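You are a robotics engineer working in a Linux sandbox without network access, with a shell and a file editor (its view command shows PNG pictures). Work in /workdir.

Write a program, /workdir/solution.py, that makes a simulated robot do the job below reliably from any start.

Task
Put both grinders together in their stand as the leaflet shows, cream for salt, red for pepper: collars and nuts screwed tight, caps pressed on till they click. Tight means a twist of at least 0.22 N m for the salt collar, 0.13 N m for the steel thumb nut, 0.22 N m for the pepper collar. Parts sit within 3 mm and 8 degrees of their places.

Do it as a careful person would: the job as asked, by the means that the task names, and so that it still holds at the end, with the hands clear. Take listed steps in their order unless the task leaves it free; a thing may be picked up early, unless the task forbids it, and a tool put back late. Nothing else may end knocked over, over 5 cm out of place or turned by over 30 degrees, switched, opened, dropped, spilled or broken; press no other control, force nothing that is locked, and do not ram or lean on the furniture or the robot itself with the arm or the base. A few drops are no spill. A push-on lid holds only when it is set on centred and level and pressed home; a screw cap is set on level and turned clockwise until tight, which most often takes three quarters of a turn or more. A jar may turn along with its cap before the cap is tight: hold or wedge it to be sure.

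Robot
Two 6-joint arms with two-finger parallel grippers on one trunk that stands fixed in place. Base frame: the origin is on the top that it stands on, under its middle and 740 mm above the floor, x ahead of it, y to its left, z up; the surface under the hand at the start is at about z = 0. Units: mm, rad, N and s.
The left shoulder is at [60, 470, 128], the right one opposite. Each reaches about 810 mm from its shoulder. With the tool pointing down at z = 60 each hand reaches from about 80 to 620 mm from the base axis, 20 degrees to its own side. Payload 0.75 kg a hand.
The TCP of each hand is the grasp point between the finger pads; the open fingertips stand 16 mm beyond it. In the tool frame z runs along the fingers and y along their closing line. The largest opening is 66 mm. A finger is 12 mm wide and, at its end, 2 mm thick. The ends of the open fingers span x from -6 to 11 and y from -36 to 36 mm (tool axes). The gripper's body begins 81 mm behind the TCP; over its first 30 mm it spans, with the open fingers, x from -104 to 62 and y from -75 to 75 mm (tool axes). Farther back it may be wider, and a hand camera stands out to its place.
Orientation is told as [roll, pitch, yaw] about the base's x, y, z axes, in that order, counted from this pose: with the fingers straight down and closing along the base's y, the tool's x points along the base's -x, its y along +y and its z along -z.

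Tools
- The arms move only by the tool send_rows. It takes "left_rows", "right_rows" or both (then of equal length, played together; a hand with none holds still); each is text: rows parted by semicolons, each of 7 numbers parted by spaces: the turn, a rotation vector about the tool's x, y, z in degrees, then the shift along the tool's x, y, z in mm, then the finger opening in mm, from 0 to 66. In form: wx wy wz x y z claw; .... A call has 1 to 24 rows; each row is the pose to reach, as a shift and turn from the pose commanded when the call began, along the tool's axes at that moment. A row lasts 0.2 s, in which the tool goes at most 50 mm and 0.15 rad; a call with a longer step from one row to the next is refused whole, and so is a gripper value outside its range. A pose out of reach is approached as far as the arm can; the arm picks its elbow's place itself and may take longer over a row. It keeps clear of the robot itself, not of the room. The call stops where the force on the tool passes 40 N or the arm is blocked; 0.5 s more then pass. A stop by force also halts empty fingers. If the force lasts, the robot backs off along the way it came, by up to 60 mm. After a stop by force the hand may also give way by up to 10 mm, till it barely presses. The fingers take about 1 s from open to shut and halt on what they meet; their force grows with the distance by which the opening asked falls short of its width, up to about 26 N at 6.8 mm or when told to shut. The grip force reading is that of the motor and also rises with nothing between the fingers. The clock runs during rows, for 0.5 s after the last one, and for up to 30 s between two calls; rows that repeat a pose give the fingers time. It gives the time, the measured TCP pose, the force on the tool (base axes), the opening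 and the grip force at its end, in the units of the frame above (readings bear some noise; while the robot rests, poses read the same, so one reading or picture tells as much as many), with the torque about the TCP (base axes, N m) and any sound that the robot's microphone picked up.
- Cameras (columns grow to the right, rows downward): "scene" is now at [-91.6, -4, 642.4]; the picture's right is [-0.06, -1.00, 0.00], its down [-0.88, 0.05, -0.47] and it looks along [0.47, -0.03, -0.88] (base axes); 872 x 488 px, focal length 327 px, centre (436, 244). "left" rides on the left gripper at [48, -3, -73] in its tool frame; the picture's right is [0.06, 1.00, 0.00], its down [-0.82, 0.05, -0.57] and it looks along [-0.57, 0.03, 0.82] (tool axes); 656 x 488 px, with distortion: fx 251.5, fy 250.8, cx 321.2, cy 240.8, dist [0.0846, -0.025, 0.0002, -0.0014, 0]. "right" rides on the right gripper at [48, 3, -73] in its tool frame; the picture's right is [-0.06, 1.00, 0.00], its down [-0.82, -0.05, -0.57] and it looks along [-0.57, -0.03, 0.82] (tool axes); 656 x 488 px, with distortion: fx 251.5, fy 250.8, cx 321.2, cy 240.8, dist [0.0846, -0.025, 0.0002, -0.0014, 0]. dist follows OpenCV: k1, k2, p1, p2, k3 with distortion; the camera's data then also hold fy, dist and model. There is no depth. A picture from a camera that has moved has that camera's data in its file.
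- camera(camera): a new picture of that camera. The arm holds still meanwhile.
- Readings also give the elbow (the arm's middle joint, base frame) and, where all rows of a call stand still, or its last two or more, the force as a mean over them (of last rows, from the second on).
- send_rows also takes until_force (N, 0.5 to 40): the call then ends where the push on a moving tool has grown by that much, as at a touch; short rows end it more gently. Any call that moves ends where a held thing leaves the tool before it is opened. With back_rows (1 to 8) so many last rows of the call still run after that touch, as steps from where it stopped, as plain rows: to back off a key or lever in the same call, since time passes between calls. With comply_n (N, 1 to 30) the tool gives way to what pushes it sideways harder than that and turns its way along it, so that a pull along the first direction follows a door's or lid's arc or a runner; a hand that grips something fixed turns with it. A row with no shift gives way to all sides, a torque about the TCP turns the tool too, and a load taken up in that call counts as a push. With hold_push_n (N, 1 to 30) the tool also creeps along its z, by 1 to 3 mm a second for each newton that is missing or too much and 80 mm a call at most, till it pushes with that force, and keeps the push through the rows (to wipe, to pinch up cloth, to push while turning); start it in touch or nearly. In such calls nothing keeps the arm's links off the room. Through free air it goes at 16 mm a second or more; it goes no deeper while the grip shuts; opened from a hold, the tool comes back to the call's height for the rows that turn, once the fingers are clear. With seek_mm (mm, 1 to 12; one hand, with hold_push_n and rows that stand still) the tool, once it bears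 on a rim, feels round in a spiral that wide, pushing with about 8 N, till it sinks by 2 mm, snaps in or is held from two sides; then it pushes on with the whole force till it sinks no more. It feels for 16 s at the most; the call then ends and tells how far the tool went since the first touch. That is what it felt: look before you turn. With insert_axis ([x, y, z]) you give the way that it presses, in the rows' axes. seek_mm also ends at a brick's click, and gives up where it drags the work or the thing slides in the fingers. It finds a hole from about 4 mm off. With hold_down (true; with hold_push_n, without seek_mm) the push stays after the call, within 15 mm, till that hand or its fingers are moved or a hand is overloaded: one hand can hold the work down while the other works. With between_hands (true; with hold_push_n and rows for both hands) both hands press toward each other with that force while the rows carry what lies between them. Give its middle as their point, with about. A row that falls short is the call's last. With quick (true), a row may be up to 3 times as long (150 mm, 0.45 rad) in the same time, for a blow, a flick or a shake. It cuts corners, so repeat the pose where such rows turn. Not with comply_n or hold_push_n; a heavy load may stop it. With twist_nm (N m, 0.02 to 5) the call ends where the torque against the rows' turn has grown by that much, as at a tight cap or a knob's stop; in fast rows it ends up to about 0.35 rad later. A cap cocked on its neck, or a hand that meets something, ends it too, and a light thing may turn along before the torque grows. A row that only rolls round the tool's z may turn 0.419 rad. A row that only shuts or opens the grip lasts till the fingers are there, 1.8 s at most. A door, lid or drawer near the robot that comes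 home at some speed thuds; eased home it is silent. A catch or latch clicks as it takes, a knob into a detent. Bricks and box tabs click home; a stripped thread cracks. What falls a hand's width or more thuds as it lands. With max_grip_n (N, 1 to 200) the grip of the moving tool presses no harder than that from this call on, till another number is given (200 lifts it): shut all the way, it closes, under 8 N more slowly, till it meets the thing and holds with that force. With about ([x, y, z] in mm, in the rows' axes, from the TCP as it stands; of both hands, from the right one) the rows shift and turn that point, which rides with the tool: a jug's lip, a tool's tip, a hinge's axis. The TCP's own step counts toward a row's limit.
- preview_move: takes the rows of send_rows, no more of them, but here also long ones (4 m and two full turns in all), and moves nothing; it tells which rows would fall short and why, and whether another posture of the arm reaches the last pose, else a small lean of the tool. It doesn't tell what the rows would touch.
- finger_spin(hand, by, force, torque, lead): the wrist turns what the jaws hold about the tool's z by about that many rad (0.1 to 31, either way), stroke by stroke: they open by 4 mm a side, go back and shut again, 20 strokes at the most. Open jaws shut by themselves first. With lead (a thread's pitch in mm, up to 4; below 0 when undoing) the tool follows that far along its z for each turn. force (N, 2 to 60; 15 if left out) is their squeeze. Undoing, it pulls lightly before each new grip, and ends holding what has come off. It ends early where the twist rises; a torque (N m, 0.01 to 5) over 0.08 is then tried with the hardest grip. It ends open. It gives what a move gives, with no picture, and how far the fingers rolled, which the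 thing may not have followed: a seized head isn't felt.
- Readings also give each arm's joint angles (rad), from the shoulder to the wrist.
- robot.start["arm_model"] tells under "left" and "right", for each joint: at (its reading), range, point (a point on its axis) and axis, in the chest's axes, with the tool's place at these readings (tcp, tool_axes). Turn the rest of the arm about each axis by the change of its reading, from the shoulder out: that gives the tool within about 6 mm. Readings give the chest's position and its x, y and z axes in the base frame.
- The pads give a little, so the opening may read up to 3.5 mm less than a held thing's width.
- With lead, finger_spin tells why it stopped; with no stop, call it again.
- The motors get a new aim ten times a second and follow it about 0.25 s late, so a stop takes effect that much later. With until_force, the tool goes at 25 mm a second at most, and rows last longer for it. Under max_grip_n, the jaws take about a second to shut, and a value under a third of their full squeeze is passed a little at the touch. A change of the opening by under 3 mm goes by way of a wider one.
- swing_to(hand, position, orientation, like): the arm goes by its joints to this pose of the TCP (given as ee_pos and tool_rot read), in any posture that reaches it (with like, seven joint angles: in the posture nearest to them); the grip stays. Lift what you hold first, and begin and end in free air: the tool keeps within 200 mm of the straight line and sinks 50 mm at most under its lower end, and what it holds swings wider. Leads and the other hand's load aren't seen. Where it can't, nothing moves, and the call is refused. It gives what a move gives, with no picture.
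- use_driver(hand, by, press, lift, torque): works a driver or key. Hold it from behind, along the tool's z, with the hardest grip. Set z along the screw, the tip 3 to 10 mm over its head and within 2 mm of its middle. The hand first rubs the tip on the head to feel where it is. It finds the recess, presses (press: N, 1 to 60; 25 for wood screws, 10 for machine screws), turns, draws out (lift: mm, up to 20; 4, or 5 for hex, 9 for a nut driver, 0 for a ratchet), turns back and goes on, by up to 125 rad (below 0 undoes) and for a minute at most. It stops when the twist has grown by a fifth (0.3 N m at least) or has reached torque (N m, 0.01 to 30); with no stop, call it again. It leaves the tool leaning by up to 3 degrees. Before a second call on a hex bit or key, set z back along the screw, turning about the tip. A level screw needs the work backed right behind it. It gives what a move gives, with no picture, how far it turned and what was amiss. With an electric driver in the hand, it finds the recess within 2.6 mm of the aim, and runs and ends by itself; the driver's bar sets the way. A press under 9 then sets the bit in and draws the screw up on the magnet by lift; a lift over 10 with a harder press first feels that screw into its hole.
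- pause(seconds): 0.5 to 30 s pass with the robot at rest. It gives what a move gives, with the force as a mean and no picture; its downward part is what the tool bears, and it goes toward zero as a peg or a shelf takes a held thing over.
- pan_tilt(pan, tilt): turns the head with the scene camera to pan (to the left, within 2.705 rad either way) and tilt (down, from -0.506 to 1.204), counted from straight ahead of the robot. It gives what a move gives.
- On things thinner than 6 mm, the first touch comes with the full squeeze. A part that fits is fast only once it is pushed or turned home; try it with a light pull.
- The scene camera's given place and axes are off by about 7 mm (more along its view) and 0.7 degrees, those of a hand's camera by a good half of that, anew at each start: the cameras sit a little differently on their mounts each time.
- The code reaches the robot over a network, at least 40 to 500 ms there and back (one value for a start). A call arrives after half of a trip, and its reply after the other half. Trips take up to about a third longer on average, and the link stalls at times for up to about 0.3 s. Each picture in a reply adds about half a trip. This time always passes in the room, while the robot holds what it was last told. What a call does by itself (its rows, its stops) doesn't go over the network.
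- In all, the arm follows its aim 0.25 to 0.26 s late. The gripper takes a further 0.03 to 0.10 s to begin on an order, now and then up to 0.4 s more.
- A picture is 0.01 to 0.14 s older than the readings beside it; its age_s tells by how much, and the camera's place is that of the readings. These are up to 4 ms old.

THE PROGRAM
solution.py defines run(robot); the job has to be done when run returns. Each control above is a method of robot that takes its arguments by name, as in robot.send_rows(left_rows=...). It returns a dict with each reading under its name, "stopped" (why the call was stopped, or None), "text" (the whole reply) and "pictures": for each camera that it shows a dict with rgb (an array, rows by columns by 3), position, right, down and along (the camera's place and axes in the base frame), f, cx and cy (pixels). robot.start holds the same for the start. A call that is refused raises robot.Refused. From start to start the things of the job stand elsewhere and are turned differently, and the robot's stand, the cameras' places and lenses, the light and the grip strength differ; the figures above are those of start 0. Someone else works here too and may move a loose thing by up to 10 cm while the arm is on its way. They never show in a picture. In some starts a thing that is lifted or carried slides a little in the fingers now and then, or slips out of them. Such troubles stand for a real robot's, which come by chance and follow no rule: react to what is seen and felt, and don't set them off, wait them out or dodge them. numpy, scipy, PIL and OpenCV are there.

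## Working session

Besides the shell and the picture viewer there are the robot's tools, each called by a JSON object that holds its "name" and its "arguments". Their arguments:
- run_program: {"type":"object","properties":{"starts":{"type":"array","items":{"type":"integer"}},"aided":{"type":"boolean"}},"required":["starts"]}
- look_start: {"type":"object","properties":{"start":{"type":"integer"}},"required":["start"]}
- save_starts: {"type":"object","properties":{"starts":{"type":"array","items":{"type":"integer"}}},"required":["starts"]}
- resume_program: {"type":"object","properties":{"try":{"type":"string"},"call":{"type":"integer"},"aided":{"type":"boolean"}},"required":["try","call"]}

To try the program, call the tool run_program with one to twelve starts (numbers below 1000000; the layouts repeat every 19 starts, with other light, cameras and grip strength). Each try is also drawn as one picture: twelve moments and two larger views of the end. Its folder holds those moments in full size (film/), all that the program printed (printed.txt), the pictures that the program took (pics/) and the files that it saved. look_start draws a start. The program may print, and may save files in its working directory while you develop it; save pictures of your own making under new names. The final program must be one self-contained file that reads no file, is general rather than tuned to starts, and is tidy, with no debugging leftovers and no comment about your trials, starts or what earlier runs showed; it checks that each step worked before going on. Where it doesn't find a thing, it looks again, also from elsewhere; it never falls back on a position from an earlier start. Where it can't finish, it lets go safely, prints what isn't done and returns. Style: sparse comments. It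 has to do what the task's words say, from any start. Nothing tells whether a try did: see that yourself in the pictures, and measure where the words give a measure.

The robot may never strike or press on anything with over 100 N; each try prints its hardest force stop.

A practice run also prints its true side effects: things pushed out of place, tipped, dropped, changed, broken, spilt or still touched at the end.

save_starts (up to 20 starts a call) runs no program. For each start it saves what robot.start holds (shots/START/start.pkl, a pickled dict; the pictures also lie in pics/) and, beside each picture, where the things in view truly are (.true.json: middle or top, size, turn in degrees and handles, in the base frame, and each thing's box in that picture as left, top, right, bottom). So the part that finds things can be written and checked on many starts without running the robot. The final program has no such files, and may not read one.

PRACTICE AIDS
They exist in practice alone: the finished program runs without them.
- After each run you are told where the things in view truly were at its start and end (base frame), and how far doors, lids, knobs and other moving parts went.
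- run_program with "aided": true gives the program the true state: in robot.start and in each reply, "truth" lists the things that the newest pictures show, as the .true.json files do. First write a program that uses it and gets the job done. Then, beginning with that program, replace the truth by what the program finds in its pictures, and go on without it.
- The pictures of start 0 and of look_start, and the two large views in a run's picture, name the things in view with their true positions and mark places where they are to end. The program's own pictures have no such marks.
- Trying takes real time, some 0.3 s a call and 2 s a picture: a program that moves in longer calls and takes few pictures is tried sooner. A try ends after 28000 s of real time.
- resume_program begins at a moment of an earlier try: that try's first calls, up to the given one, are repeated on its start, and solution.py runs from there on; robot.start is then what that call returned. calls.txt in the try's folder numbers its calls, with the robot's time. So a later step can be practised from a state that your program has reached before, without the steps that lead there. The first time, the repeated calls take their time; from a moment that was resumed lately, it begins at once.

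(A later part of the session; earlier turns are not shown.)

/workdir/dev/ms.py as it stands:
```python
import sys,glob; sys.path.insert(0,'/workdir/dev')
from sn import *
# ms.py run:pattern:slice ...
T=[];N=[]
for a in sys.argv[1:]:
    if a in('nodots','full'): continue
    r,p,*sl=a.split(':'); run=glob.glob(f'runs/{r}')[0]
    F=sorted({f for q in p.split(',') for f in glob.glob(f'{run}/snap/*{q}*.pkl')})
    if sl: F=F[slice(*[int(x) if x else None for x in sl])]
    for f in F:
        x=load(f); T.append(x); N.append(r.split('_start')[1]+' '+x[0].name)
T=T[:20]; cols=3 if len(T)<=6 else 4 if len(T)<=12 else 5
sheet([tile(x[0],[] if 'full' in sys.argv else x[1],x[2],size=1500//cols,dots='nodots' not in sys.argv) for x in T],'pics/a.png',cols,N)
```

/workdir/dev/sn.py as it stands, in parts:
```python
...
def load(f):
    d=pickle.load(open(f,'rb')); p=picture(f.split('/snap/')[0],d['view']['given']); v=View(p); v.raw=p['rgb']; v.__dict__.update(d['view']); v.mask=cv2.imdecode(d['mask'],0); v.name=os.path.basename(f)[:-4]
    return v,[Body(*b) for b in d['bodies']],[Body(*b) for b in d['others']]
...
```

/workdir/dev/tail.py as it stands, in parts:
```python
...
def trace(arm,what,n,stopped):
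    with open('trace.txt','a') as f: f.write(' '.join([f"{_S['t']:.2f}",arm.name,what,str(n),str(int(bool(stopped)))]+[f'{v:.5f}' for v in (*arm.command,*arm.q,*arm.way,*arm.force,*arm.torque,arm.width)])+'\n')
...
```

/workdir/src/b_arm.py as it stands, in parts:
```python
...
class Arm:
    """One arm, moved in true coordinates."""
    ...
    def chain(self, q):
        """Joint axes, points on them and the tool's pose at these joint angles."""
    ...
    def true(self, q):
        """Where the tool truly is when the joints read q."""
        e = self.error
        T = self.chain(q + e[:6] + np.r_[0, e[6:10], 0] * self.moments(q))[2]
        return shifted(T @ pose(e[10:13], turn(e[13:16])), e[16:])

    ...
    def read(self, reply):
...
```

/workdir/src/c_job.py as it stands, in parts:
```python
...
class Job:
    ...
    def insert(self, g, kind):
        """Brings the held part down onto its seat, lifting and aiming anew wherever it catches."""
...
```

```bash
cd /workdir; for x in 020_start14:1162 020_start15:95 021_start16:1212 022_start40:89 022_start44:147; do r=${x%:*}; n=${x#*:}; echo "== $r"; tail -n +$((n-9)) runs/$r/notes.txt | head -60 | grep -v -E "preview|  bear" | awk 'NR<=10 || !/  go/' | head -20 | cut -c1-210; tail -3 runs/$r/printed.txt; done; grep -l thud runs/*/notes.txt
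```

```text
== 020_start14
942 peck nut [  0.0   0.6 125.8] rest 123.80
942   go [ 0.4 -0.1 -4.2  0.5 -0.1 -0.3] dq [-0.8  8.4  0.8 -0.3 -0.7 -5.5] F [ 0.7  0.6 -2.0] 1
942 inspect near 19.10 in hand [-1.3 -0.0 16.1] ax[0.3 0.3] 0.78 target [-0.1  0.4  0.3] 0.47
942    off [-0.1 -0.6  0.0] 128.41 probe 0
944   go [ 0.8 -0.9  3.0  0.6  0.1 -0.3] dq [-1.8 -3.8 -4.2  0.3  3.0 -3.3] F [-1.6  3.2  0.9] 1
944    foot [  0.8  -0.8 125.9] for 122.83 F 0.90
944   go [ 1.1 -2.1  7.3  0.6  0.1 -0.3] dq [  0.0 -11.1  -7.1   0.4   2.3   0.0] F [-2.0  4.5  9.8] 1
944    foot [  1.1  -2.0 126.2] for 118.83 F 9.80
944 peck nut [  1.1  -2.0 126.2] rest 123.80
945   go [ 1.2  0.7 -2.7  0.2  0.3 -0.1] dq [-2.3  3.0  4.3 -0.9 -2.9 -4.8] F [ 1.3 -3.9  1.0] 1
945 inspect near 19.10 in hand [-1.3 -0.1 16.1] ax[0.4 0.3] 0.76 target [-1.3 -0.5 -0.2] 0.40
945    off [ 1.6  1.3 -0.0] 129.77 probe 0.80
946    off [ 1.8  0.3 -0.0] 129.32 probe 0.80
947    off [-0.4  0.6 -0.0] 129.83 probe 0.80
949    foot [ -0.8  -0.9 128.6] for 123 F 7.30
949 peck nut [ -0.8  -0.9 128.6] rest 123.80
950 inspect near 19.10 in hand [-1.3 -0.1 15.8] ax[0.9 0.4] 0.61 target [ 0.0 -0.1 -0.2] 0.36
950    off [-2.2 -0.9  0.0] 129.53 probe -0.80
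951    off [-0.6 -0.5  0.0] 129.31 probe -0.80
952    off [-0.5 -0.6  0.0] 129.31 probe -0.80
Stopped: the right arm was stopped
salt ['cap']
pepper ['nut', 'cap']
== 020_start15
170 find jar [(0.2, array([180.7,  60.5,   5.2])), (0.19, array([317.6,  36.0,   6.7])), (0.15, array([119.7,  91.6,   3.2])), (0.1, array([116.3, 410.6,   4.4]))]
170 MISHAP the jar cannot be found within reach
175   go [ 0.1  1.2 -0.6  0.2  0.1  0.0] dq [-2.0  0.0  2.0 -0.2  1.8 -1.1] F [-2.2  2.5  0.0] 7
176   go [ 0.2 -0.2  0.2  0.1 -0.0  0.1] dq [ 0.5  0.9 -1.9 -1.0  1.5  2.3] F [ 1.7 -2.6  0.3] 5
178   go [-0.4  1.0 -0.0  0.2 -0.0 -0.0] dq [ 0.9 -2.1  3.1 -1.6  1.4  0.2] F [-0.4  2.3 -1.6] 5
180   go [-1.2 -0.9  0.7  0.2  0.0  0.0] dq [ 3.9  2.3 -5.8 -1.3  6.4  4.5] F [-1.5  2.7 -1.8] 5
180 confirmed [('collar', -0.25), ('head', 0.72), ('seal', 0.73), ('cap', 0.25), ('ring', 0.65), ('spring', -1.0), ('cone', -1.0), ('washer', -1.0), ('nut', -1.0)]
180 find jar [(0.23, array([175.5, 227.0,   3.9])), (0.2, array([270.1, 213.2,   4.3])), (0.17, array([317.5,   6.6,   4.4])), (0.12, array([314.2, 245.5,   4.8]))]
184   go [-0.4 -1.0 -0.6  0.0  0.4 -0.1] dq [-2.5  4.4 -3.3  7.6  0.3 -5.6] F [-0.5 -2.2  0.8] 8
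186   go [ 0.4 -0.6  0.7 -0.3  0.1 -0.1] dq [-3.0 -1.6 -1.1  2.2 -2.5 -4.7] F [ 0.2 -2.4  1.1] 6
195 confirmed [('collar', -0.15), ('head', 0.66), ('seal', 0.76), ('cap', 0.27), ('ring', 0.79), ('spring', 0.57), ('cone', 0.78), ('washer', 0.58), ('nut', 0.59)]
195 find jar [(0.32, array([379.3,  32.2,   1.2])), (0.22, array([161.9,  92.0,   5.0])), (0.2, array([180.4,  64.4,   5.3])), (0.12, array([117.6, 415.6,   0.5]))]
201 pick salt jar [379.3  32.2   0.0] [13.9 -9.6  0.0] 0.18 yaw -0.00 lean 0.00
201 MISHAP the jar cannot be found within reach
210 confirmed [('collar', -0.23), ('head', 0.74), ('seal', 0.71), ('cap', 0.23), ('ring', 0.68), ('spring', -1.0), ('cone', -1.0), ('washer', -1.0), ('nut', -1.0)]
210 find jar [(0.29, array([130.5, 215.1,   4.6])), (0.21, array([175.5, 224.9,   3.6])), (0.18, array([269.8, 212.5,   5.5])), (0.12, array([314.1, 257.3,   5.7]))]
225 confirmed [('collar', -0.16), ('head', 0.61), ('seal', 0.79), ('cap', 0.25), ('ring', 0.8), ('spring', 0.58), ('cone', 0.81), ('washer', 0.61), ('nut', 0.63)]
225 find jar [(0.2, array([180.5,  62.4,   3.3])), (0.17, array([317.2,  21.4,   4.6])), (0.12, array([116.7, 409.8,   4.8])), (0.1, array([40.5, 91.3,  2.2]))]
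225 MISHAP the jar cannot be found within reach
Stopped: the jar cannot be found within reach
salt ['jar', 'seal', 'collar', 'spring', 'ring', 'cone', 'head', 'washer', 'nut', 'cap']
pepper ['jar', 'seal', 'collar', 'spring', 'ring', 'cone', 'head', 'washer', 'nut', 'cap']
== 021_start16
salt []
pepper []
== 022_start40
129   go [ 0.3 -0.0  0.2 -0.2  0.1 -0.1] dq [-0.7  3.4 -2.8 -0.7  3.0  0.9] F [-0.6  1.0  0.9] 20
129 pick pepper seal [ 159.8 -353.1   11.0] [ 0.2 -0.7  0.1] 0.84 yaw -1.83 lean 0.00
130   go [-1.0 -0.4  0.2 -0.2  0.3 -0.3] dq [ 1.1  0.3 -1.1  1.8  7.0  2.8] F [-0.1 -0.2  2.1] 3
131   go [ 0.4  0.6  0.6  0.1 -0.1  0.1] dq [-0.4 -2.1 -1.3  1.1  0.2 -6.0] F [0.2 0.8 0.8] 1
132 bad grip 60.00 [0.4 0.6 0.6]
134 MISHAP the seal was not gripped well
140   go [-0.0 -0.2 -2.1 -0.3 -0.1 -0.1] dq [ 4.1  2.1  5.3 -5.1 -4.8  6.9] F [-0.9 -0.9 -1.8] 19
142   go [ 0.7  1.7  2.5  0.4 -0.2  0.0] dq [ 0.3 -0.1 -8.3 -0.2  0.0 -0.0] F [0.4 2.1 0.6] 5
144   go [-1.0  0.1  0.3  0.1 -0.0  0.1] dq [ 5.6 -2.3 -0.0  0.5  1.4  3.7] F [0.0 1.1 0.7] 4
146   go [-1.0 -0.3 -3.1 -0.3  0.7  0.1] dq [ 0.3  7.3  6.1  1.0  0.3 -2.2] F [-1.8 -0.9 -0.8] 5
146 confirmed [('collar', 0.8), ('head', 0.78), ('cap', 0.74), ('ring', 0.77), ('spring', 0.53), ('cone', 0.85), ('washer', 0.67), ('nut', 0.64)]
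146 find seal [(0.89, array([ 159.7, -353.5,   11.5])), (-0.18, array([ 221.3, -421.5,    8.5])), (-0.19, array([ 191.9, -467.7,    5.0])), (-0.19, array([ 190.9, -421.0,   12.1]))]
151 pick pepper seal [ 159.7 -353.5   11.0] [-0.4 -0.5  0.4] 0.87 yaw 0.79 lean 0.00
154 gripped 47.80 miss [-0.2 -0.2  0.3] seen [ 0.5 -0.4  0.1] in hand [ 3.1 -0.1 17.1] 0.79
158 inspect far 47.80 in hand [ 3.2 -0.1 16.8] ax[-0.4  0.4] 0.75 target [-0.5  0.1 -0.3] 0.68
160 inspect near 47.80 in hand [ 3.3 -0.1 16.6] ax[-0.7  0.7] 0.74 target [ 0.1  0.1 -0.3] 0.66
160    off [0.3 1.1 0.0] 83.57 probe 0
161    off [-0.5  0.6  0.0] 83.44 probe 0
Stopped: the nut cannot be found within reach
salt ['jar', 'seal', 'collar', 'spring', 'ring', 'cone', 'head', 'washer', 'nut', 'cap']
pepper ['nut', 'cap']
== 022_start44
271 confirmed [('collar', 0.81), ('head', 0.78), ('cap', 0.75), ('ring', 0.73), ('spring', 0.57), ('cone', 0.69), ('washer', 0.59), ('nut', 0.67)]
271 find seal [(0.47, array([ 153.0, -188.6,    8.1])), (0.01, array([ 109.6, -104.7,    2.2])), (-0.09, array([118.9, -20.9,   9.0])), (-0.1, array([ 186.0, -104.8,    2.7]))]
276   go [-1.6 -0.0 -0.0 -0.1  0.1  0.0] dq [ 3.8  0.2 -0.2  2.3  2.8  1.9] F [0.0 0.8 0.5] 10
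276 pick pepper seal [ 153.0 -188.6   11.0] [2.0 0.2 0.5] 0.33 yaw -0.00 lean 0.00
276 MISHAP the seal cannot be found within reach
280   go [ 0.2 -0.8 -0.3 -0.1  0.1 -0.0] dq [-1.6 -0.9  2.0  0.3  0.4 -0.8] F [-1.0 -2.4 -1.5] 8
283   go [ 1.0  1.4  0.5 -0.1 -0.1 -0.2] dq [-1.4  6.0 -8.3 -1.1  4.0  1.9] F [0.3 2.5 1.0] 5
286   go [ 0.2  1.0  0.2  0.2 -0.2  0.1] dq [ 1.6  0.7 -1.3 -1.8 -3.4  0.8] F [0.3 2.7 0.6] 5
289   go [-1.7 -1.0 -2.7 -0.1  0.2  0.1] dq [ 2.0 -2.2 11.3  1.3 -6.2  0.1] F [-0.6 -2.3 -0.6] 5
289 confirmed [('collar', 0.81), ('head', 0.77), ('cap', 0.83), ('ring', 0.73), ('spring', 0.39), ('cone', 0.81), ('washer', 0.6), ('nut', 0.81)]
289 find seal [(0.55, array([ 152.7, -188.8,    8.3])), (-0.28, array([  62.5, -128.7,    5.7])), (-0.32, array([ 262.1, -124.2,    6.8])), (-0.35, array([ 224.5, -124.7,   12.0]))]
294 pick pepper seal [ 152.7 -188.8   11.0] [ 2.8 -0.1  0.2] 0.33 yaw -0.00 lean 0.00
314 confirmed [('collar', 0.81), ('head', 0.78), ('cap', 0.78), ('ring', 0.8), ('spring', 0.59), ('cone', 0.8), ('washer', 0.64), ('nut', 0.7)]
314 find seal [(0.41, array([ 154.1, -188.3,   12.4])), (0.1, array([ 109.6, -105.6,    3.8])), (-0.12, array([121.9, -23.5,  11.3])), (-0.21, array([110.5, -52.3,   3.2]))]
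320 pick pepper seal [ 154.1 -188.3   11.0] [ 1.1 -0.0  0.4] 0.32 yaw -0.00 lean 0.00
320 MISHAP the seal cannot be found within reach
332 confirmed [('collar', 0.81), ('head', 0.77), ('cap', 0.82), ('ring', 0.72), ('spring', 0.45), ('cone', 0.84), ('washer', 0.6), ('nut', 0.8)]
332 find seal [(0.53, array([ 152.7, -188.8,    8.6])), (-0.32, array([ 261.9, -124.4,    7.0])), (-0.33, array([  62.3, -128.6,   10.9])), (-0.34, array([ 224.9, -124.5,   11.9]))]
336 pick pepper seal [ 152.7 -188.8   11.0] [2.5 0.4 0.4] 0.32 yaw -0.00 lean 0.00
357 confirmed [('collar', 0.8), ('head', 0.79), ('cap', 0.76), ('ring', 0.75), ('spring', 0.63), ('cone', 0.71), ('washer', 0.63), ('nut', 0.66)]
Stopped: the seal cannot be found within reach
salt ['jar', 'seal', 'collar', 'spring', 'ring', 'cone', 'head', 'washer', 'nut', 'cap']
pepper ['seal', 'collar', 'spring', 'ring', 'cone', 'head', 'washer', 'nut', 'cap']
runs/017_start3/notes.txt
runs/024_start62/notes.txt
```

```bash
cd /workdir; ls runs/024_start62/snap | grep find | head -12; python3 dev/ms.py 024_start62:find_ring:4:10 full; cat dev/sn.py; cat shots/0/pics/*scene.true.json 2>/dev/null | head -c 1500
```

```text
0457.5_73_r_find_ring.pkl
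0457.5_74_r_find_ring.pkl
0457.5_75_r_find_ring.pkl
0457.5_76_r_find_ring.pkl
0471.0_77_r_find_ring.pkl
0471.0_78_r_find_ring.pkl
0471.0_79_r_find_ring.pkl
0471.0_80_r_find_ring.pkl
0471.0_81_r_find_ring.pkl
0471.0_82_r_find_ring.pkl
0489.0_85_r_find_ring.pkl
0489.0_86_r_find_ring.pkl
import sys,glob,json,os; sys.path.insert(0,'/workdir/dev'); os.chdir('/workdir')
from tv import *
_C={}
def picture(run,given):
    if run not in _C: _C[run]=[(f,json.load(open(f))) for f in sorted(glob.glob(run+'/pics/*.json')) if 'true' not in f]
    f,j=min(_C[run],key=lambda x:norm(np.array(x[1]['position'])-given[:3,3])+100*norm(np.array(x[1]['along'])-given[:3,2]))
    return dict(j,rgb=cv2.imread(f[:-5]+'.png')[...,::-1].copy())
def load(f):
    d=pickle.load(open(f,'rb')); p=picture(f.split('/snap/')[0],d['view']['given']); v=View(p); v.raw=p['rgb']; v.__dict__.update(d['view']); v.mask=cv2.imdecode(d['mask'],0); v.name=os.path.basename(f)[:-4]
    return v,[Body(*b) for b in d['bodies']],[Body(*b) for b in d['others']]
def tile(v,B,O=(),size=480,dots=True):
    uv=np.concatenate([v.project(v.outline([b],clip=False)[0]) for b in B]) if B else np.array([[150,0],[500,350]]); uv=np.clip(uv,0,[655,400])
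    c=(uv.min(0)+uv.max(0))/2; w=max((uv.max(0)-uv.min(0)).max()*1.15+20,90); s=size/w
    M=np.array([[-s,0,size/2+s*c[0]],[0,-s,size/2+s*c[1]]]); im=cv2.warpAffine(v.raw,M,(size,size),flags=cv2.INTER_CUBIC)
    im=(255*(im/255.)**.8).astype(np.uint8)
    for i,b in enumerate(B*dots):
        for u in v.project(v.outline([b],[o for o in list(B)+list(O) if o is not b],pitch=4)[0]): cv2.circle(im,tuple((M@[*u,1]).round().astype(int)),1,(0,255,0) if i==0 else (0,255,255),-1)
    return im
if __name__=='__main__':
    run=glob.glob(f'runs/{sys.argv[1]}*')[0]; F=sorted({f for p in sys.argv[2].split(',') for f in glob.glob(f'{run}/snap/*{p}*.pkl')})
    if len(sys.argv)>3: F=F[slice(*[int(x) if x else None for x in sys.argv[3].split(':')])]
    L=[load(f) for f in F[:20]]; cols=4 if len(L)<=12 else 5
    sheet([tile(*x,size=1600//cols,dots='nodots' not in sys.argv) for x in L],'pics/a.png',cols,[x[0].name for x in L]); print(len(F))
{"time_s": 0.0, "things": [{"name": "grinder stand", "centre": [167.0, -5.0, 15.0], "size": [200.0, 110.0, 30.0], "yaw": -93.0, "tilt": 0, "foot_top_z": [0.0, 30.0], "box": [379, 252, 478, 303]}, {"name": "rock salt jar", "centre": [243.0, 328.0, 43.0], "size": [52.0, 52.0, 78.0], "yaw": -88.0, "tilt": 0, "foot_top_z": [4.0, 82.0], "box": [250, 228, 288, 263]}, {"name": "jar seal", "centre": [148.0, 325.0, 13.0], "size": [47.0, 47.0, 4.0], "yaw": -88.0, "tilt": 0, "foot_top_z": [11.0, 15.0], "box": [255, 281, 280, 304]}, {"name": "burr spring", "centre": [62.0, 165.0, 9.0], "size": [11.0, 11.0, 10.0], "yaw": -88.0, "tilt": 0, "foot_top_z": [4.0, 14.0], "box": [340, 327, 348, 334]}, {"name": "ring burr", "centre": [137.0, 167.0, 11.0], "size": [29.0, 29.0, 13.0], "yaw": -88.0, "tilt": 0, "foot_top_z": [4.0, 17.0], "box": [337, 285, 354, 301]}, {"name":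 "cone burr", "centre": [98.0, 206.0, 11.0], "size": [16.0, 16.0, 14.0], "yaw": -88.0, "tilt": 0, "foot_top_z": [4.0, 18.0], "box": [319, 308, 329, 318]}, {"name": "salt twist head", "centre": [247.0, 172.0, 21.0], "size": [50.0, 51.0, 34.0], "yaw": -88.0, "tilt": 0, "foot_top_z": [4.0, 39.0], "box": [332, 231, 359, 258]}, {"name": "nylon washer", "centre": [60.0, 245.0, 13.0], "size": [17.0, 17.0, 4.0], "yaw": -88.0, "tilt": 0, "foot_top_z": [11.0, 15.0], "box": [296, 329, 306, 338]}, {"name": "peppercorn jar", "centre": [247.0, -349.0, 43.0], "size": [52.0, 52.0, 78.0], "yaw": -91.0, "tilt": 0, "foot_top_z": [4.0, 82.0], "box":
```

View /workdir/pics/a.png

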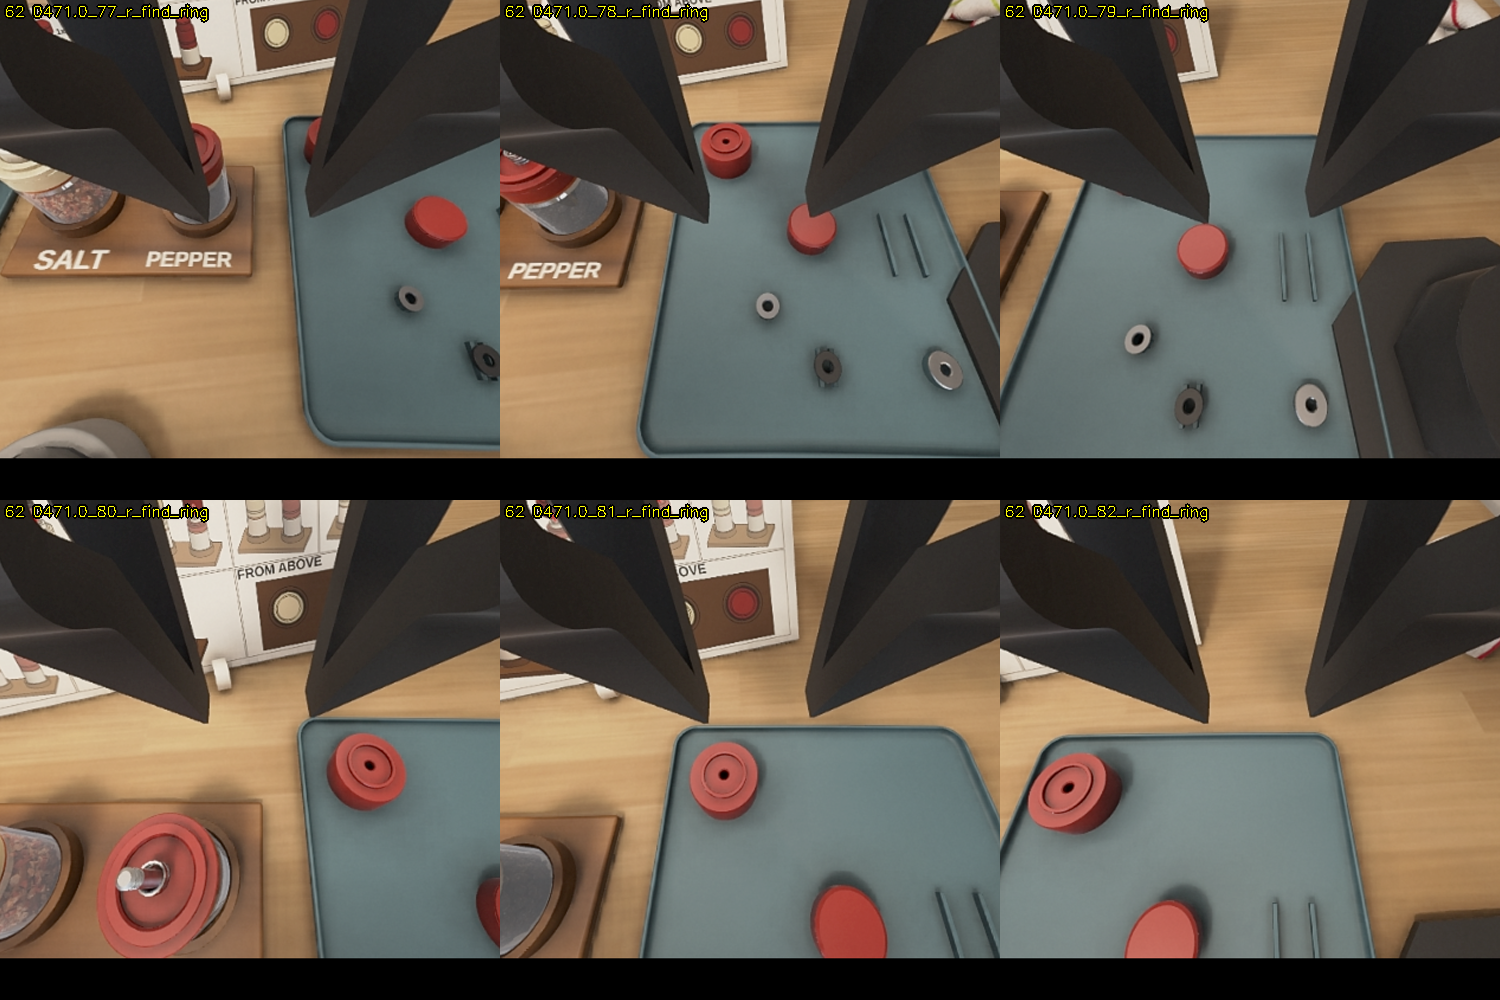

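```bash
cd /workdir; for r in 020_start14 020_start15 021_start16 022_start40 022_start44; do echo "== $r"; grep -v -E "preview|  bear" runs/$r/notes.txt | grep -B5 -A9 -m1 "slipped out" | grep -v "  go" | cut -c1-230; done; echo == 017_3; grep -B6 -A4 thud runs/017_start3/notes.txt | cut -c1-200; echo; grep -H "held thing left" runs/*/notes.txt | cut -c1-100
```

```text
== 020_start14
1154 measure salt nut [  0.3   0.3 121.1] ax[ 0.1 -0.5] 0.72 group 0.46 [ 0.0 -0.8  0.8] seat 118
1157 regrip 19.10 [-1.6  0.7 20.6]
1162 STOP stopped in row 10 (left hand): the held thing left the tool; the commanded pose is now the F [-0.1  1.4 -0.1] T [-7.0  1.0  2.0]
1162 MISHAP the nut slipped out of the fingers
1165 measure salt nut [  0.3   0.4 119.1] ax[0.3 0.4] 0.54 group 0.45 [-0.8  1.6 -1.6] seat 118
1167 measure salt nut [  0.2   0.1 120.8] ax[ 0.3 -2.2] 0.71 group 0.58 [0.0 0.0 1.6] seat 118
1171 regrip 19.80 [-0.1  0.5 17.4]
1176 turn 2.90 [  2.0   2.0 119.9] F [-1.0 -0.2  6.9] T [-6.0  0.0  1.0] 19.80 False
1181 measure salt nut [  0.2   0.4 120.5] ax[ 0.3 -0.7] 0.69 group 0.44 [ 0.0 -0.8  0.0] seat 118
== 020_start15
88 pick salt jar [243.5 319.8   4.0] [ 2.5  3.0 -0.1] 0.41 yaw -0.00 lean 0.00
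92 gripped 50.20 miss [0.4 0.2 0.1] seen [-2.9  0.9 -0.0] in hand [ 1.9  0.0 60.6] 0.29
95 STOP stopped in row 11 (left hand): the held thing left the tool; the commanded pose is now the F [ 1.6 -1.9  0.1] T [-3.0  2.0  0.0]
95 MISHAP the jar slipped out of the fingers
103 confirmed [('collar', -0.25), ('head', 0.72), ('seal', 0.65), ('cap', 0.24), ('ring', 0.65), ('spring', -1.0), ('cone', -1.0), ('washer', -1.0), ('nut', -1.0)]
103 find jar [(0.27, array([130.7, 216.0,   3.2])), (0.19, array([172.7, 232.1,   4.4])), (0.16, array([317.4,   5.3,   3.4])), (0.12, array([143.4,  56.8,   3.3]))]
== 021_start16
1202 measure pepper nut [ -0.1  -0.0 118.0] ax[-1.8  0.0] 0.65 group 0.58 [ 0.0  0.0 -1.6] seat 118
1205 regrip 19.70 [-1.8  0.4 21.3]
1212 STOP stopped in row 22 (left hand): the held thing left the tool; the commanded pose is now the F [ 0.1 -1.9  3.8] T [ 9.0  2.0 -3.0]
1212 MISHAP the nut slipped out of the fingers
1232 measure pepper nut [  0.1   0.1 118.5] ax[-0.8 -0.0] 0.61 group 0.46 [-0.8  1.6 -1.6] seat 118
1234 measure pepper nut [ -0.1  -0.1 119.3] ax[-0.8 -2.4] 0.65 group 0.43 [ 0.0 -0.8  0.0] seat 118
== 022_start40
83 pick pepper jar [ 254.8 -353.5    4.0] [-0.0 -0.2 -0.4] 0.74 yaw -0.00 lean 0.00
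87 gripped 51.00 miss [-0.6  0.8  0.4] seen [-0.1  0.9  0.0] in hand [ 1.7 -0.1 60.0] 0.83
89 STOP stopped in row 9 (right hand): the held thing left the tool; the commanded pose is now the F [2.0 1.5 1.0] T [ 2.0  9.0 -5.0]
89 MISHAP the jar slipped out of the fingers
97 confirmed [('collar', 0.79), ('head', 0.77), ('seal', 0.78), ('cap', 0.73), ('ring', 0.75), ('spring', -1.0), ('cone', 0.62), ('washer', -1.0), ('nut', -1.0)]
97 find jar [(0.31, array([ 256.3, -343.9,    2.7])), (0.14, array([ 208.7, -342.3,    4.2])), (0.1, array([ 257.9, -133.3,    3.5])), (0.1, array([ 314.6, -134.1,    5.1]))]
100 pick pepper jar [ 256.3 -343.9    4.0] [-0.2 -5.5 -0.5] 0.72 yaw -0.00 lean 0.00
== 022_start44
138 pick pepper seal [ 136.7 -351.8   11.0] [ 0.1 -0.0  0.3] 0.89 yaw 1.05 lean 0.00
143 gripped 46.20 miss [-0.3  0.1  0.2] seen [-0.5  0.3  1.1] in hand [ 2.8  0.0 15.5] 0.65
147 STOP stopped in row 12 (right hand): the held thing left the tool; the commanded pose is now th F [1.7 0.9 0.1] T [12.0 -2.0  1.0]
147 MISHAP the seal slipped out of the fingers
160 confirmed [('collar', 0.81), ('head', 0.77), ('cap', 0.83), ('ring', 0.72), ('spring', 0.52), ('cone', 0.79), ('washer', 0.58), ('nut', 0.79)]
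160 find seal [(0.54, array([ 152.7, -188.7,    8.6])), (-0.25, array([ 226.3, -124.5,    4.2])), (-0.27, array([  60.9, -128.7,    4.9])), (-0.3, array([ 262.2, -124.6,    5.8]))]
164 pick pepper seal [ 152.7 -188.7   11.0] [ 1.2  0.2 -0.0] 0.31 yaw -0.00 lean 0.00
== 017_3
374   go [ 0.1 -0.6  6.7 -1.0 -0.2  0.0] dq [  0.7 -14.5  -1.4  -0.8  -1.9   0.9] F [-0.7  1.7 15.3] 1
374    foot [  0.2  -0.8 114.7] for 108 F 15.50
374 peck washer [  0.2  -0.8 114.7] rest 114
377   go [-0.1 -0.4 -1.4  0.1  0.0 -0.0] dq [ 1.0  3.1  0.1 -0.5 -1.3  0.5] F [ 0.1 -0.6 -1.8] 3
378   go [-0.4  0.6  1.3  0.0 -0.1  0.1] dq [ 0.7 -2.6 -0.7 -0.6  3.7  1.1] F [-2.0  2.6 -1.6] 2
378 measure salt washer [  3.3   1.9 124.2] ax[2.4 0.0] 0.33 group 0.28 [4.0 1.6 9.6] seat 114
382 SOUND ['heard: thud']
382   go [-0.4 -1.0  0.4 -0.2 -0.1  0.0] dq [ 2.8 -0.9 -0.5  0.1 -3.1  3.4] F [ 0.0 -0.5  0.7] 10
382 CK saltwasher
382 preview [ 64.1 319.6  20.0] 0.00 row 2 (row 2: the arm would meet the robot's body; short by 72.0 mm and 0.0 rad; no clear posture reaches the last pose from here)
382 preview [ 64.0 319.5  20.0] -0.26 row 2 (row 2: the arm would meet the robot's body; short by 67.0 mm and 0.0 rad; no clear posture reaches the last pose from here; it does with the tool turned by

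runs/007_start1/notes.txt:113   go [-29.4 160.9   9.0   0.3   0.0   0.4] dq [ -74.6 -519.9  682.0   
runs/008_start2/notes.txt:146   go [-81.4 229.3 -19.3  -0.5  -0.2  -0.7] dq [-136.0 -772.4  907.9   
runs/020_start14/notes.txt:1162 STOP stopped in row 10 (left hand): the held thing left the tool; th
runs/020_start15/notes.txt:95 STOP stopped in row 11 (left hand): the held thing left the tool; the 
runs/021_start16/notes.txt:1212 STOP stopped in row 22 (left hand): the held thing left the tool; th
runs/022_start40/notes.txt:89 STOP stopped in row 9 (right hand): the held thing left the tool; the 
runs/022_start44/notes.txt:147 STOP stopped in row 12 (right hand): the held thing left the tool; th
runs/024_start56/notes.txt:1295 STOP stopped in row 19 (left hand): the held thing left the tool; th
runs/024_start56/notes.txt:1308 STOP stopped in row 10 (left hand): the held thing left the tool; th
runs/024_start56/notes.txt:1411 STOP stopped in row 11 (left hand): the held thing left the tool; th
runs/024_start56/notes.txt:1508 STOP stopped in row 18 (left hand): the held thing left the tool; th
runs/024_start56/notes.txt:1762 STOP stopped in row 22 (left hand): the held thing left the tool; th
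runs/024_start56/notes.txt:2361 STOP stopped in row 18 (left hand): the held thing left the tool; th
runs/024_start58/notes.txt:1143 STOP stopped in row 9 (left hand): the held thing left the tool; the
runs/024_start62/notes.txt:450 STOP stopped in row 10 (right hand): the held thing left the tool; th
```

```bash
cd /workdir; python3 - <<'E'
import numpy as np,sys,pickle
sys.path.insert(0,'dev')
st=pickle.load(open('shots/0/start.pkl','rb'))
print(st['arm_model']['right']['range'])
src=open('src/a_vision.py').read()+open('src/b_arm.py').read()
exec(src)
class R: pass
np.set_printoptions(precision=1,suppress=True)
for run,t in (('020_start15',None),('022_start40',None),('022_start44',None),('024_start58',1143),('024_start62',450)):
    L=[l.split() for l in open(f'runs/{run}/trace.txt')]
    if t is None: t=float([l for l in open(f'runs/{run}/notes.txt') if 'slipped out' in l][0].split()[0])
    r=R(); r.start=st
    for l in L:
        if t-5<float(l[0])<t+.6:
            a=Arm(r,l[1]); v=np.array(l[5:],float)
            print(run,l[:5],a.chain(v[6:12])[2][:3,3],v[-1])
E
```

```text
[[-3.05433, 3.05433], [-1.81514, 1.22173], [0.0, 0.0], [0.03491, 3.10669], [-3.05433, 3.05433], [-1.8326, 2.19911], [-3.05433, 3.05433]]
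020_start15 ['90.20', 'left', 'send', '1', '0'] [257.8 323.4  48. ] 65.9
020_start15 ['91.90', 'left', 'send', '1', '0'] [257.8 323.4  47. ] 50.2
020_start15 ['94.90', 'left', 'send', '14', '1'] [265.  131.  124.3] 0.0
022_start40 ['84.60', 'right', 'send', '4', '0'] [ 252.4 -353.5   72.2] 66.0
022_start40 ['85.40', 'right', 'send', '1', '0'] [ 250.9 -353.    64.9] 66.0
022_start40 ['86.90', 'right', 'send', '1', '0'] [ 251.  -353.1   63.7] 51.0
022_start40 ['89.40', 'right', 'send', '14', '1'] [ 227.  -219.8  144.4] 0.0
022_start44 ['143.40', 'right', 'send', '1', '0'] [ 143.9 -350.    26.9] 46.2
022_start44 ['147.40', 'right', 'send', '15', '1'] [ 167.7 -187.   121.9] 0.0
024_start58 ['1139.00', 'left', 'send', '1', '0'] [251.8 321.   21.8] 19.1
024_start58 ['1142.70', 'left', 'send', '16', '1'] [247.7 268.6 174.3] 0.0
024_start62 ['445.80', 'right', 'send', '1', '0'] [ 148.1 -198.1   27. ] 42.8
024_start62 ['446.90', 'right', 'send', '1', '0'] [ 148.5 -198.6   26.2] 28.1
024_start62 ['449.70', 'right', 'send', '10', '1'] [ 211.8 -134.8  176.9] 0.0
```

```bash
cd /workdir; ls runs/024_start58/film runs/024_start58/pics | head -30; ls runs/024_start58/pics | sed 's/^[0-9]*_//' | sort | uniq -c; cat runs/024_start58/printed.txt | head; python3 -c "
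import json;d=json.load(open('shots/0/pics/000_scene.true.json'))
for t in d['things']: print({k:v for k,v in t.items() if k!='box'})" 2>/dev/null || ls shots/0/pics
```

```text
runs/024_start58/film:
00_0s.png
01_55s.png
02_144s.png
03_286s.png
04_439s.png
05_669s.png
06_916s.png
07_1127s.png
08_1391s.png
09_1899s.png
10_2336s.png
11_2844s.png

runs/024_start58/pics:
000_left.json
000_left.png
000_right.json
000_right.png
000_scene.json
000_scene.png
002_left.json
002_left.png
005_right.json
005_right.png
007_left.json
007_left.png
010_left.json
010_left.png
013_left.json
    124 left.json
    124 left.png
    136 right.json
    136 right.png
      1 scene.json
      1 scene.png
Stopped: the nut does not get tight
salt ['nut', 'cap']
pepper ['nut', 'cap']
{'name': 'grinder stand', 'centre': [167.0, -5.0, 15.0], 'size': [200.0, 110.0, 30.0], 'yaw': -93.0, 'tilt': 0, 'foot_top_z': [0.0, 30.0]}
{'name': 'rock salt jar', 'centre': [243.0, 328.0, 43.0], 'size': [52.0, 52.0, 78.0], 'yaw': -88.0, 'tilt': 0, 'foot_top_z': [4.0, 82.0]}
{'name': 'jar seal', 'centre': [148.0, 325.0, 13.0], 'size': [47.0, 47.0, 4.0], 'yaw': -88.0, 'tilt': 0, 'foot_top_z': [11.0, 15.0]}
{'name': 'burr spring', 'centre': [62.0, 165.0, 9.0], 'size': [11.0, 11.0, 10.0], 'yaw': -88.0, 'tilt': 0, 'foot_top_z': [4.0, 14.0]}
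{'name': 'ring burr', 'centre': [137.0, 167.0, 11.0], 'size': [29.0, 29.0, 13.0], 'yaw': -88.0, 'tilt': 0, 'foot_top_z': [4.0, 17.0]}
{'name': 'cone burr', 'centre': [98.0, 206.0, 11.0], 'size': [16.0, 16.0, 14.0], 'yaw': -88.0, 'tilt': 0, 'foot_top_z': [4.0, 18.0]}
{'name': 'salt twist head', 'centre': [247.0, 172.0, 21.0], 'size': [50.0, 51.0, 34.0], 'yaw': -88.0, 'tilt': 0, 'foot_top_z': [4.0, 39.0]}
{'name': 'nylon washer', 'centre': [60.0, 245.0, 13.0], 'size': [17.0, 17.0, 4.0], 'yaw': -88.0, 'tilt': 0, 'foot_top_z': [11.0, 15.0]}
{'name': 'peppercorn jar', 'centre': [247.0, -349.0, 43.0], 'size': [52.0, 52.0, 78.0], 'yaw': -91.0, 'tilt': 0, 'foot_top_z': [4.0, 82.0]}
{'name': 'jar seal', 'centre': [152.0, -347.0, 13.0], 'size': [47.0, 47.0, 4.0], 'yaw': -91.0, 'tilt': 0, 'foot_top_z': [11.0, 15.0]}
{'name': 'ring burr', 'centre': [139.0, -189.0, 11.0], 'size': [29.0, 29.0, 13.0], 'yaw': -91.0, 'tilt': 0, 'foot_top_z': [4.0, 17.0]}
{'name': 'cone burr', 'centre': [101.0, -228.0, 11.0], 'size': [16.0, 16.0, 14.0], 'yaw': -91.0, 'tilt': 0, 'foot_top_z': [4.0, 18.0]}
{'name': 'pepper twist head', 'centre': [249.0, -193.0, 21.0], 'size': [50.0, 51.0, 34.0], 'yaw': -91.0, 'tilt': 0, 'foot_top_z': [4.0, 39.0]}
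{'name': 'nylon washer', 'centre': [63.0, -268.0, 13.0], 'size': [17.0, 17.0, 4.0], 'yaw': -91.0, 'tilt': 0, 'foot_top_z': [11.0, 15.0]}
{'name': 'salt collar', 'centre': [245.0, 250.0, 34.0], 'size': [51.0, 51.0, 61.0], 'yaw': -88.0, 'tilt': 0, 'foot_top_z': [4.0, 65.0]}
{'name': 'steel thumb nut', 'centre': [58.0, 323.0, 10.0], 'size': [20.0, 21.0, 11.0], 'yaw': -88.0, 'tilt': 0, 'foot_top_z': [4.0, 15.0]}
```

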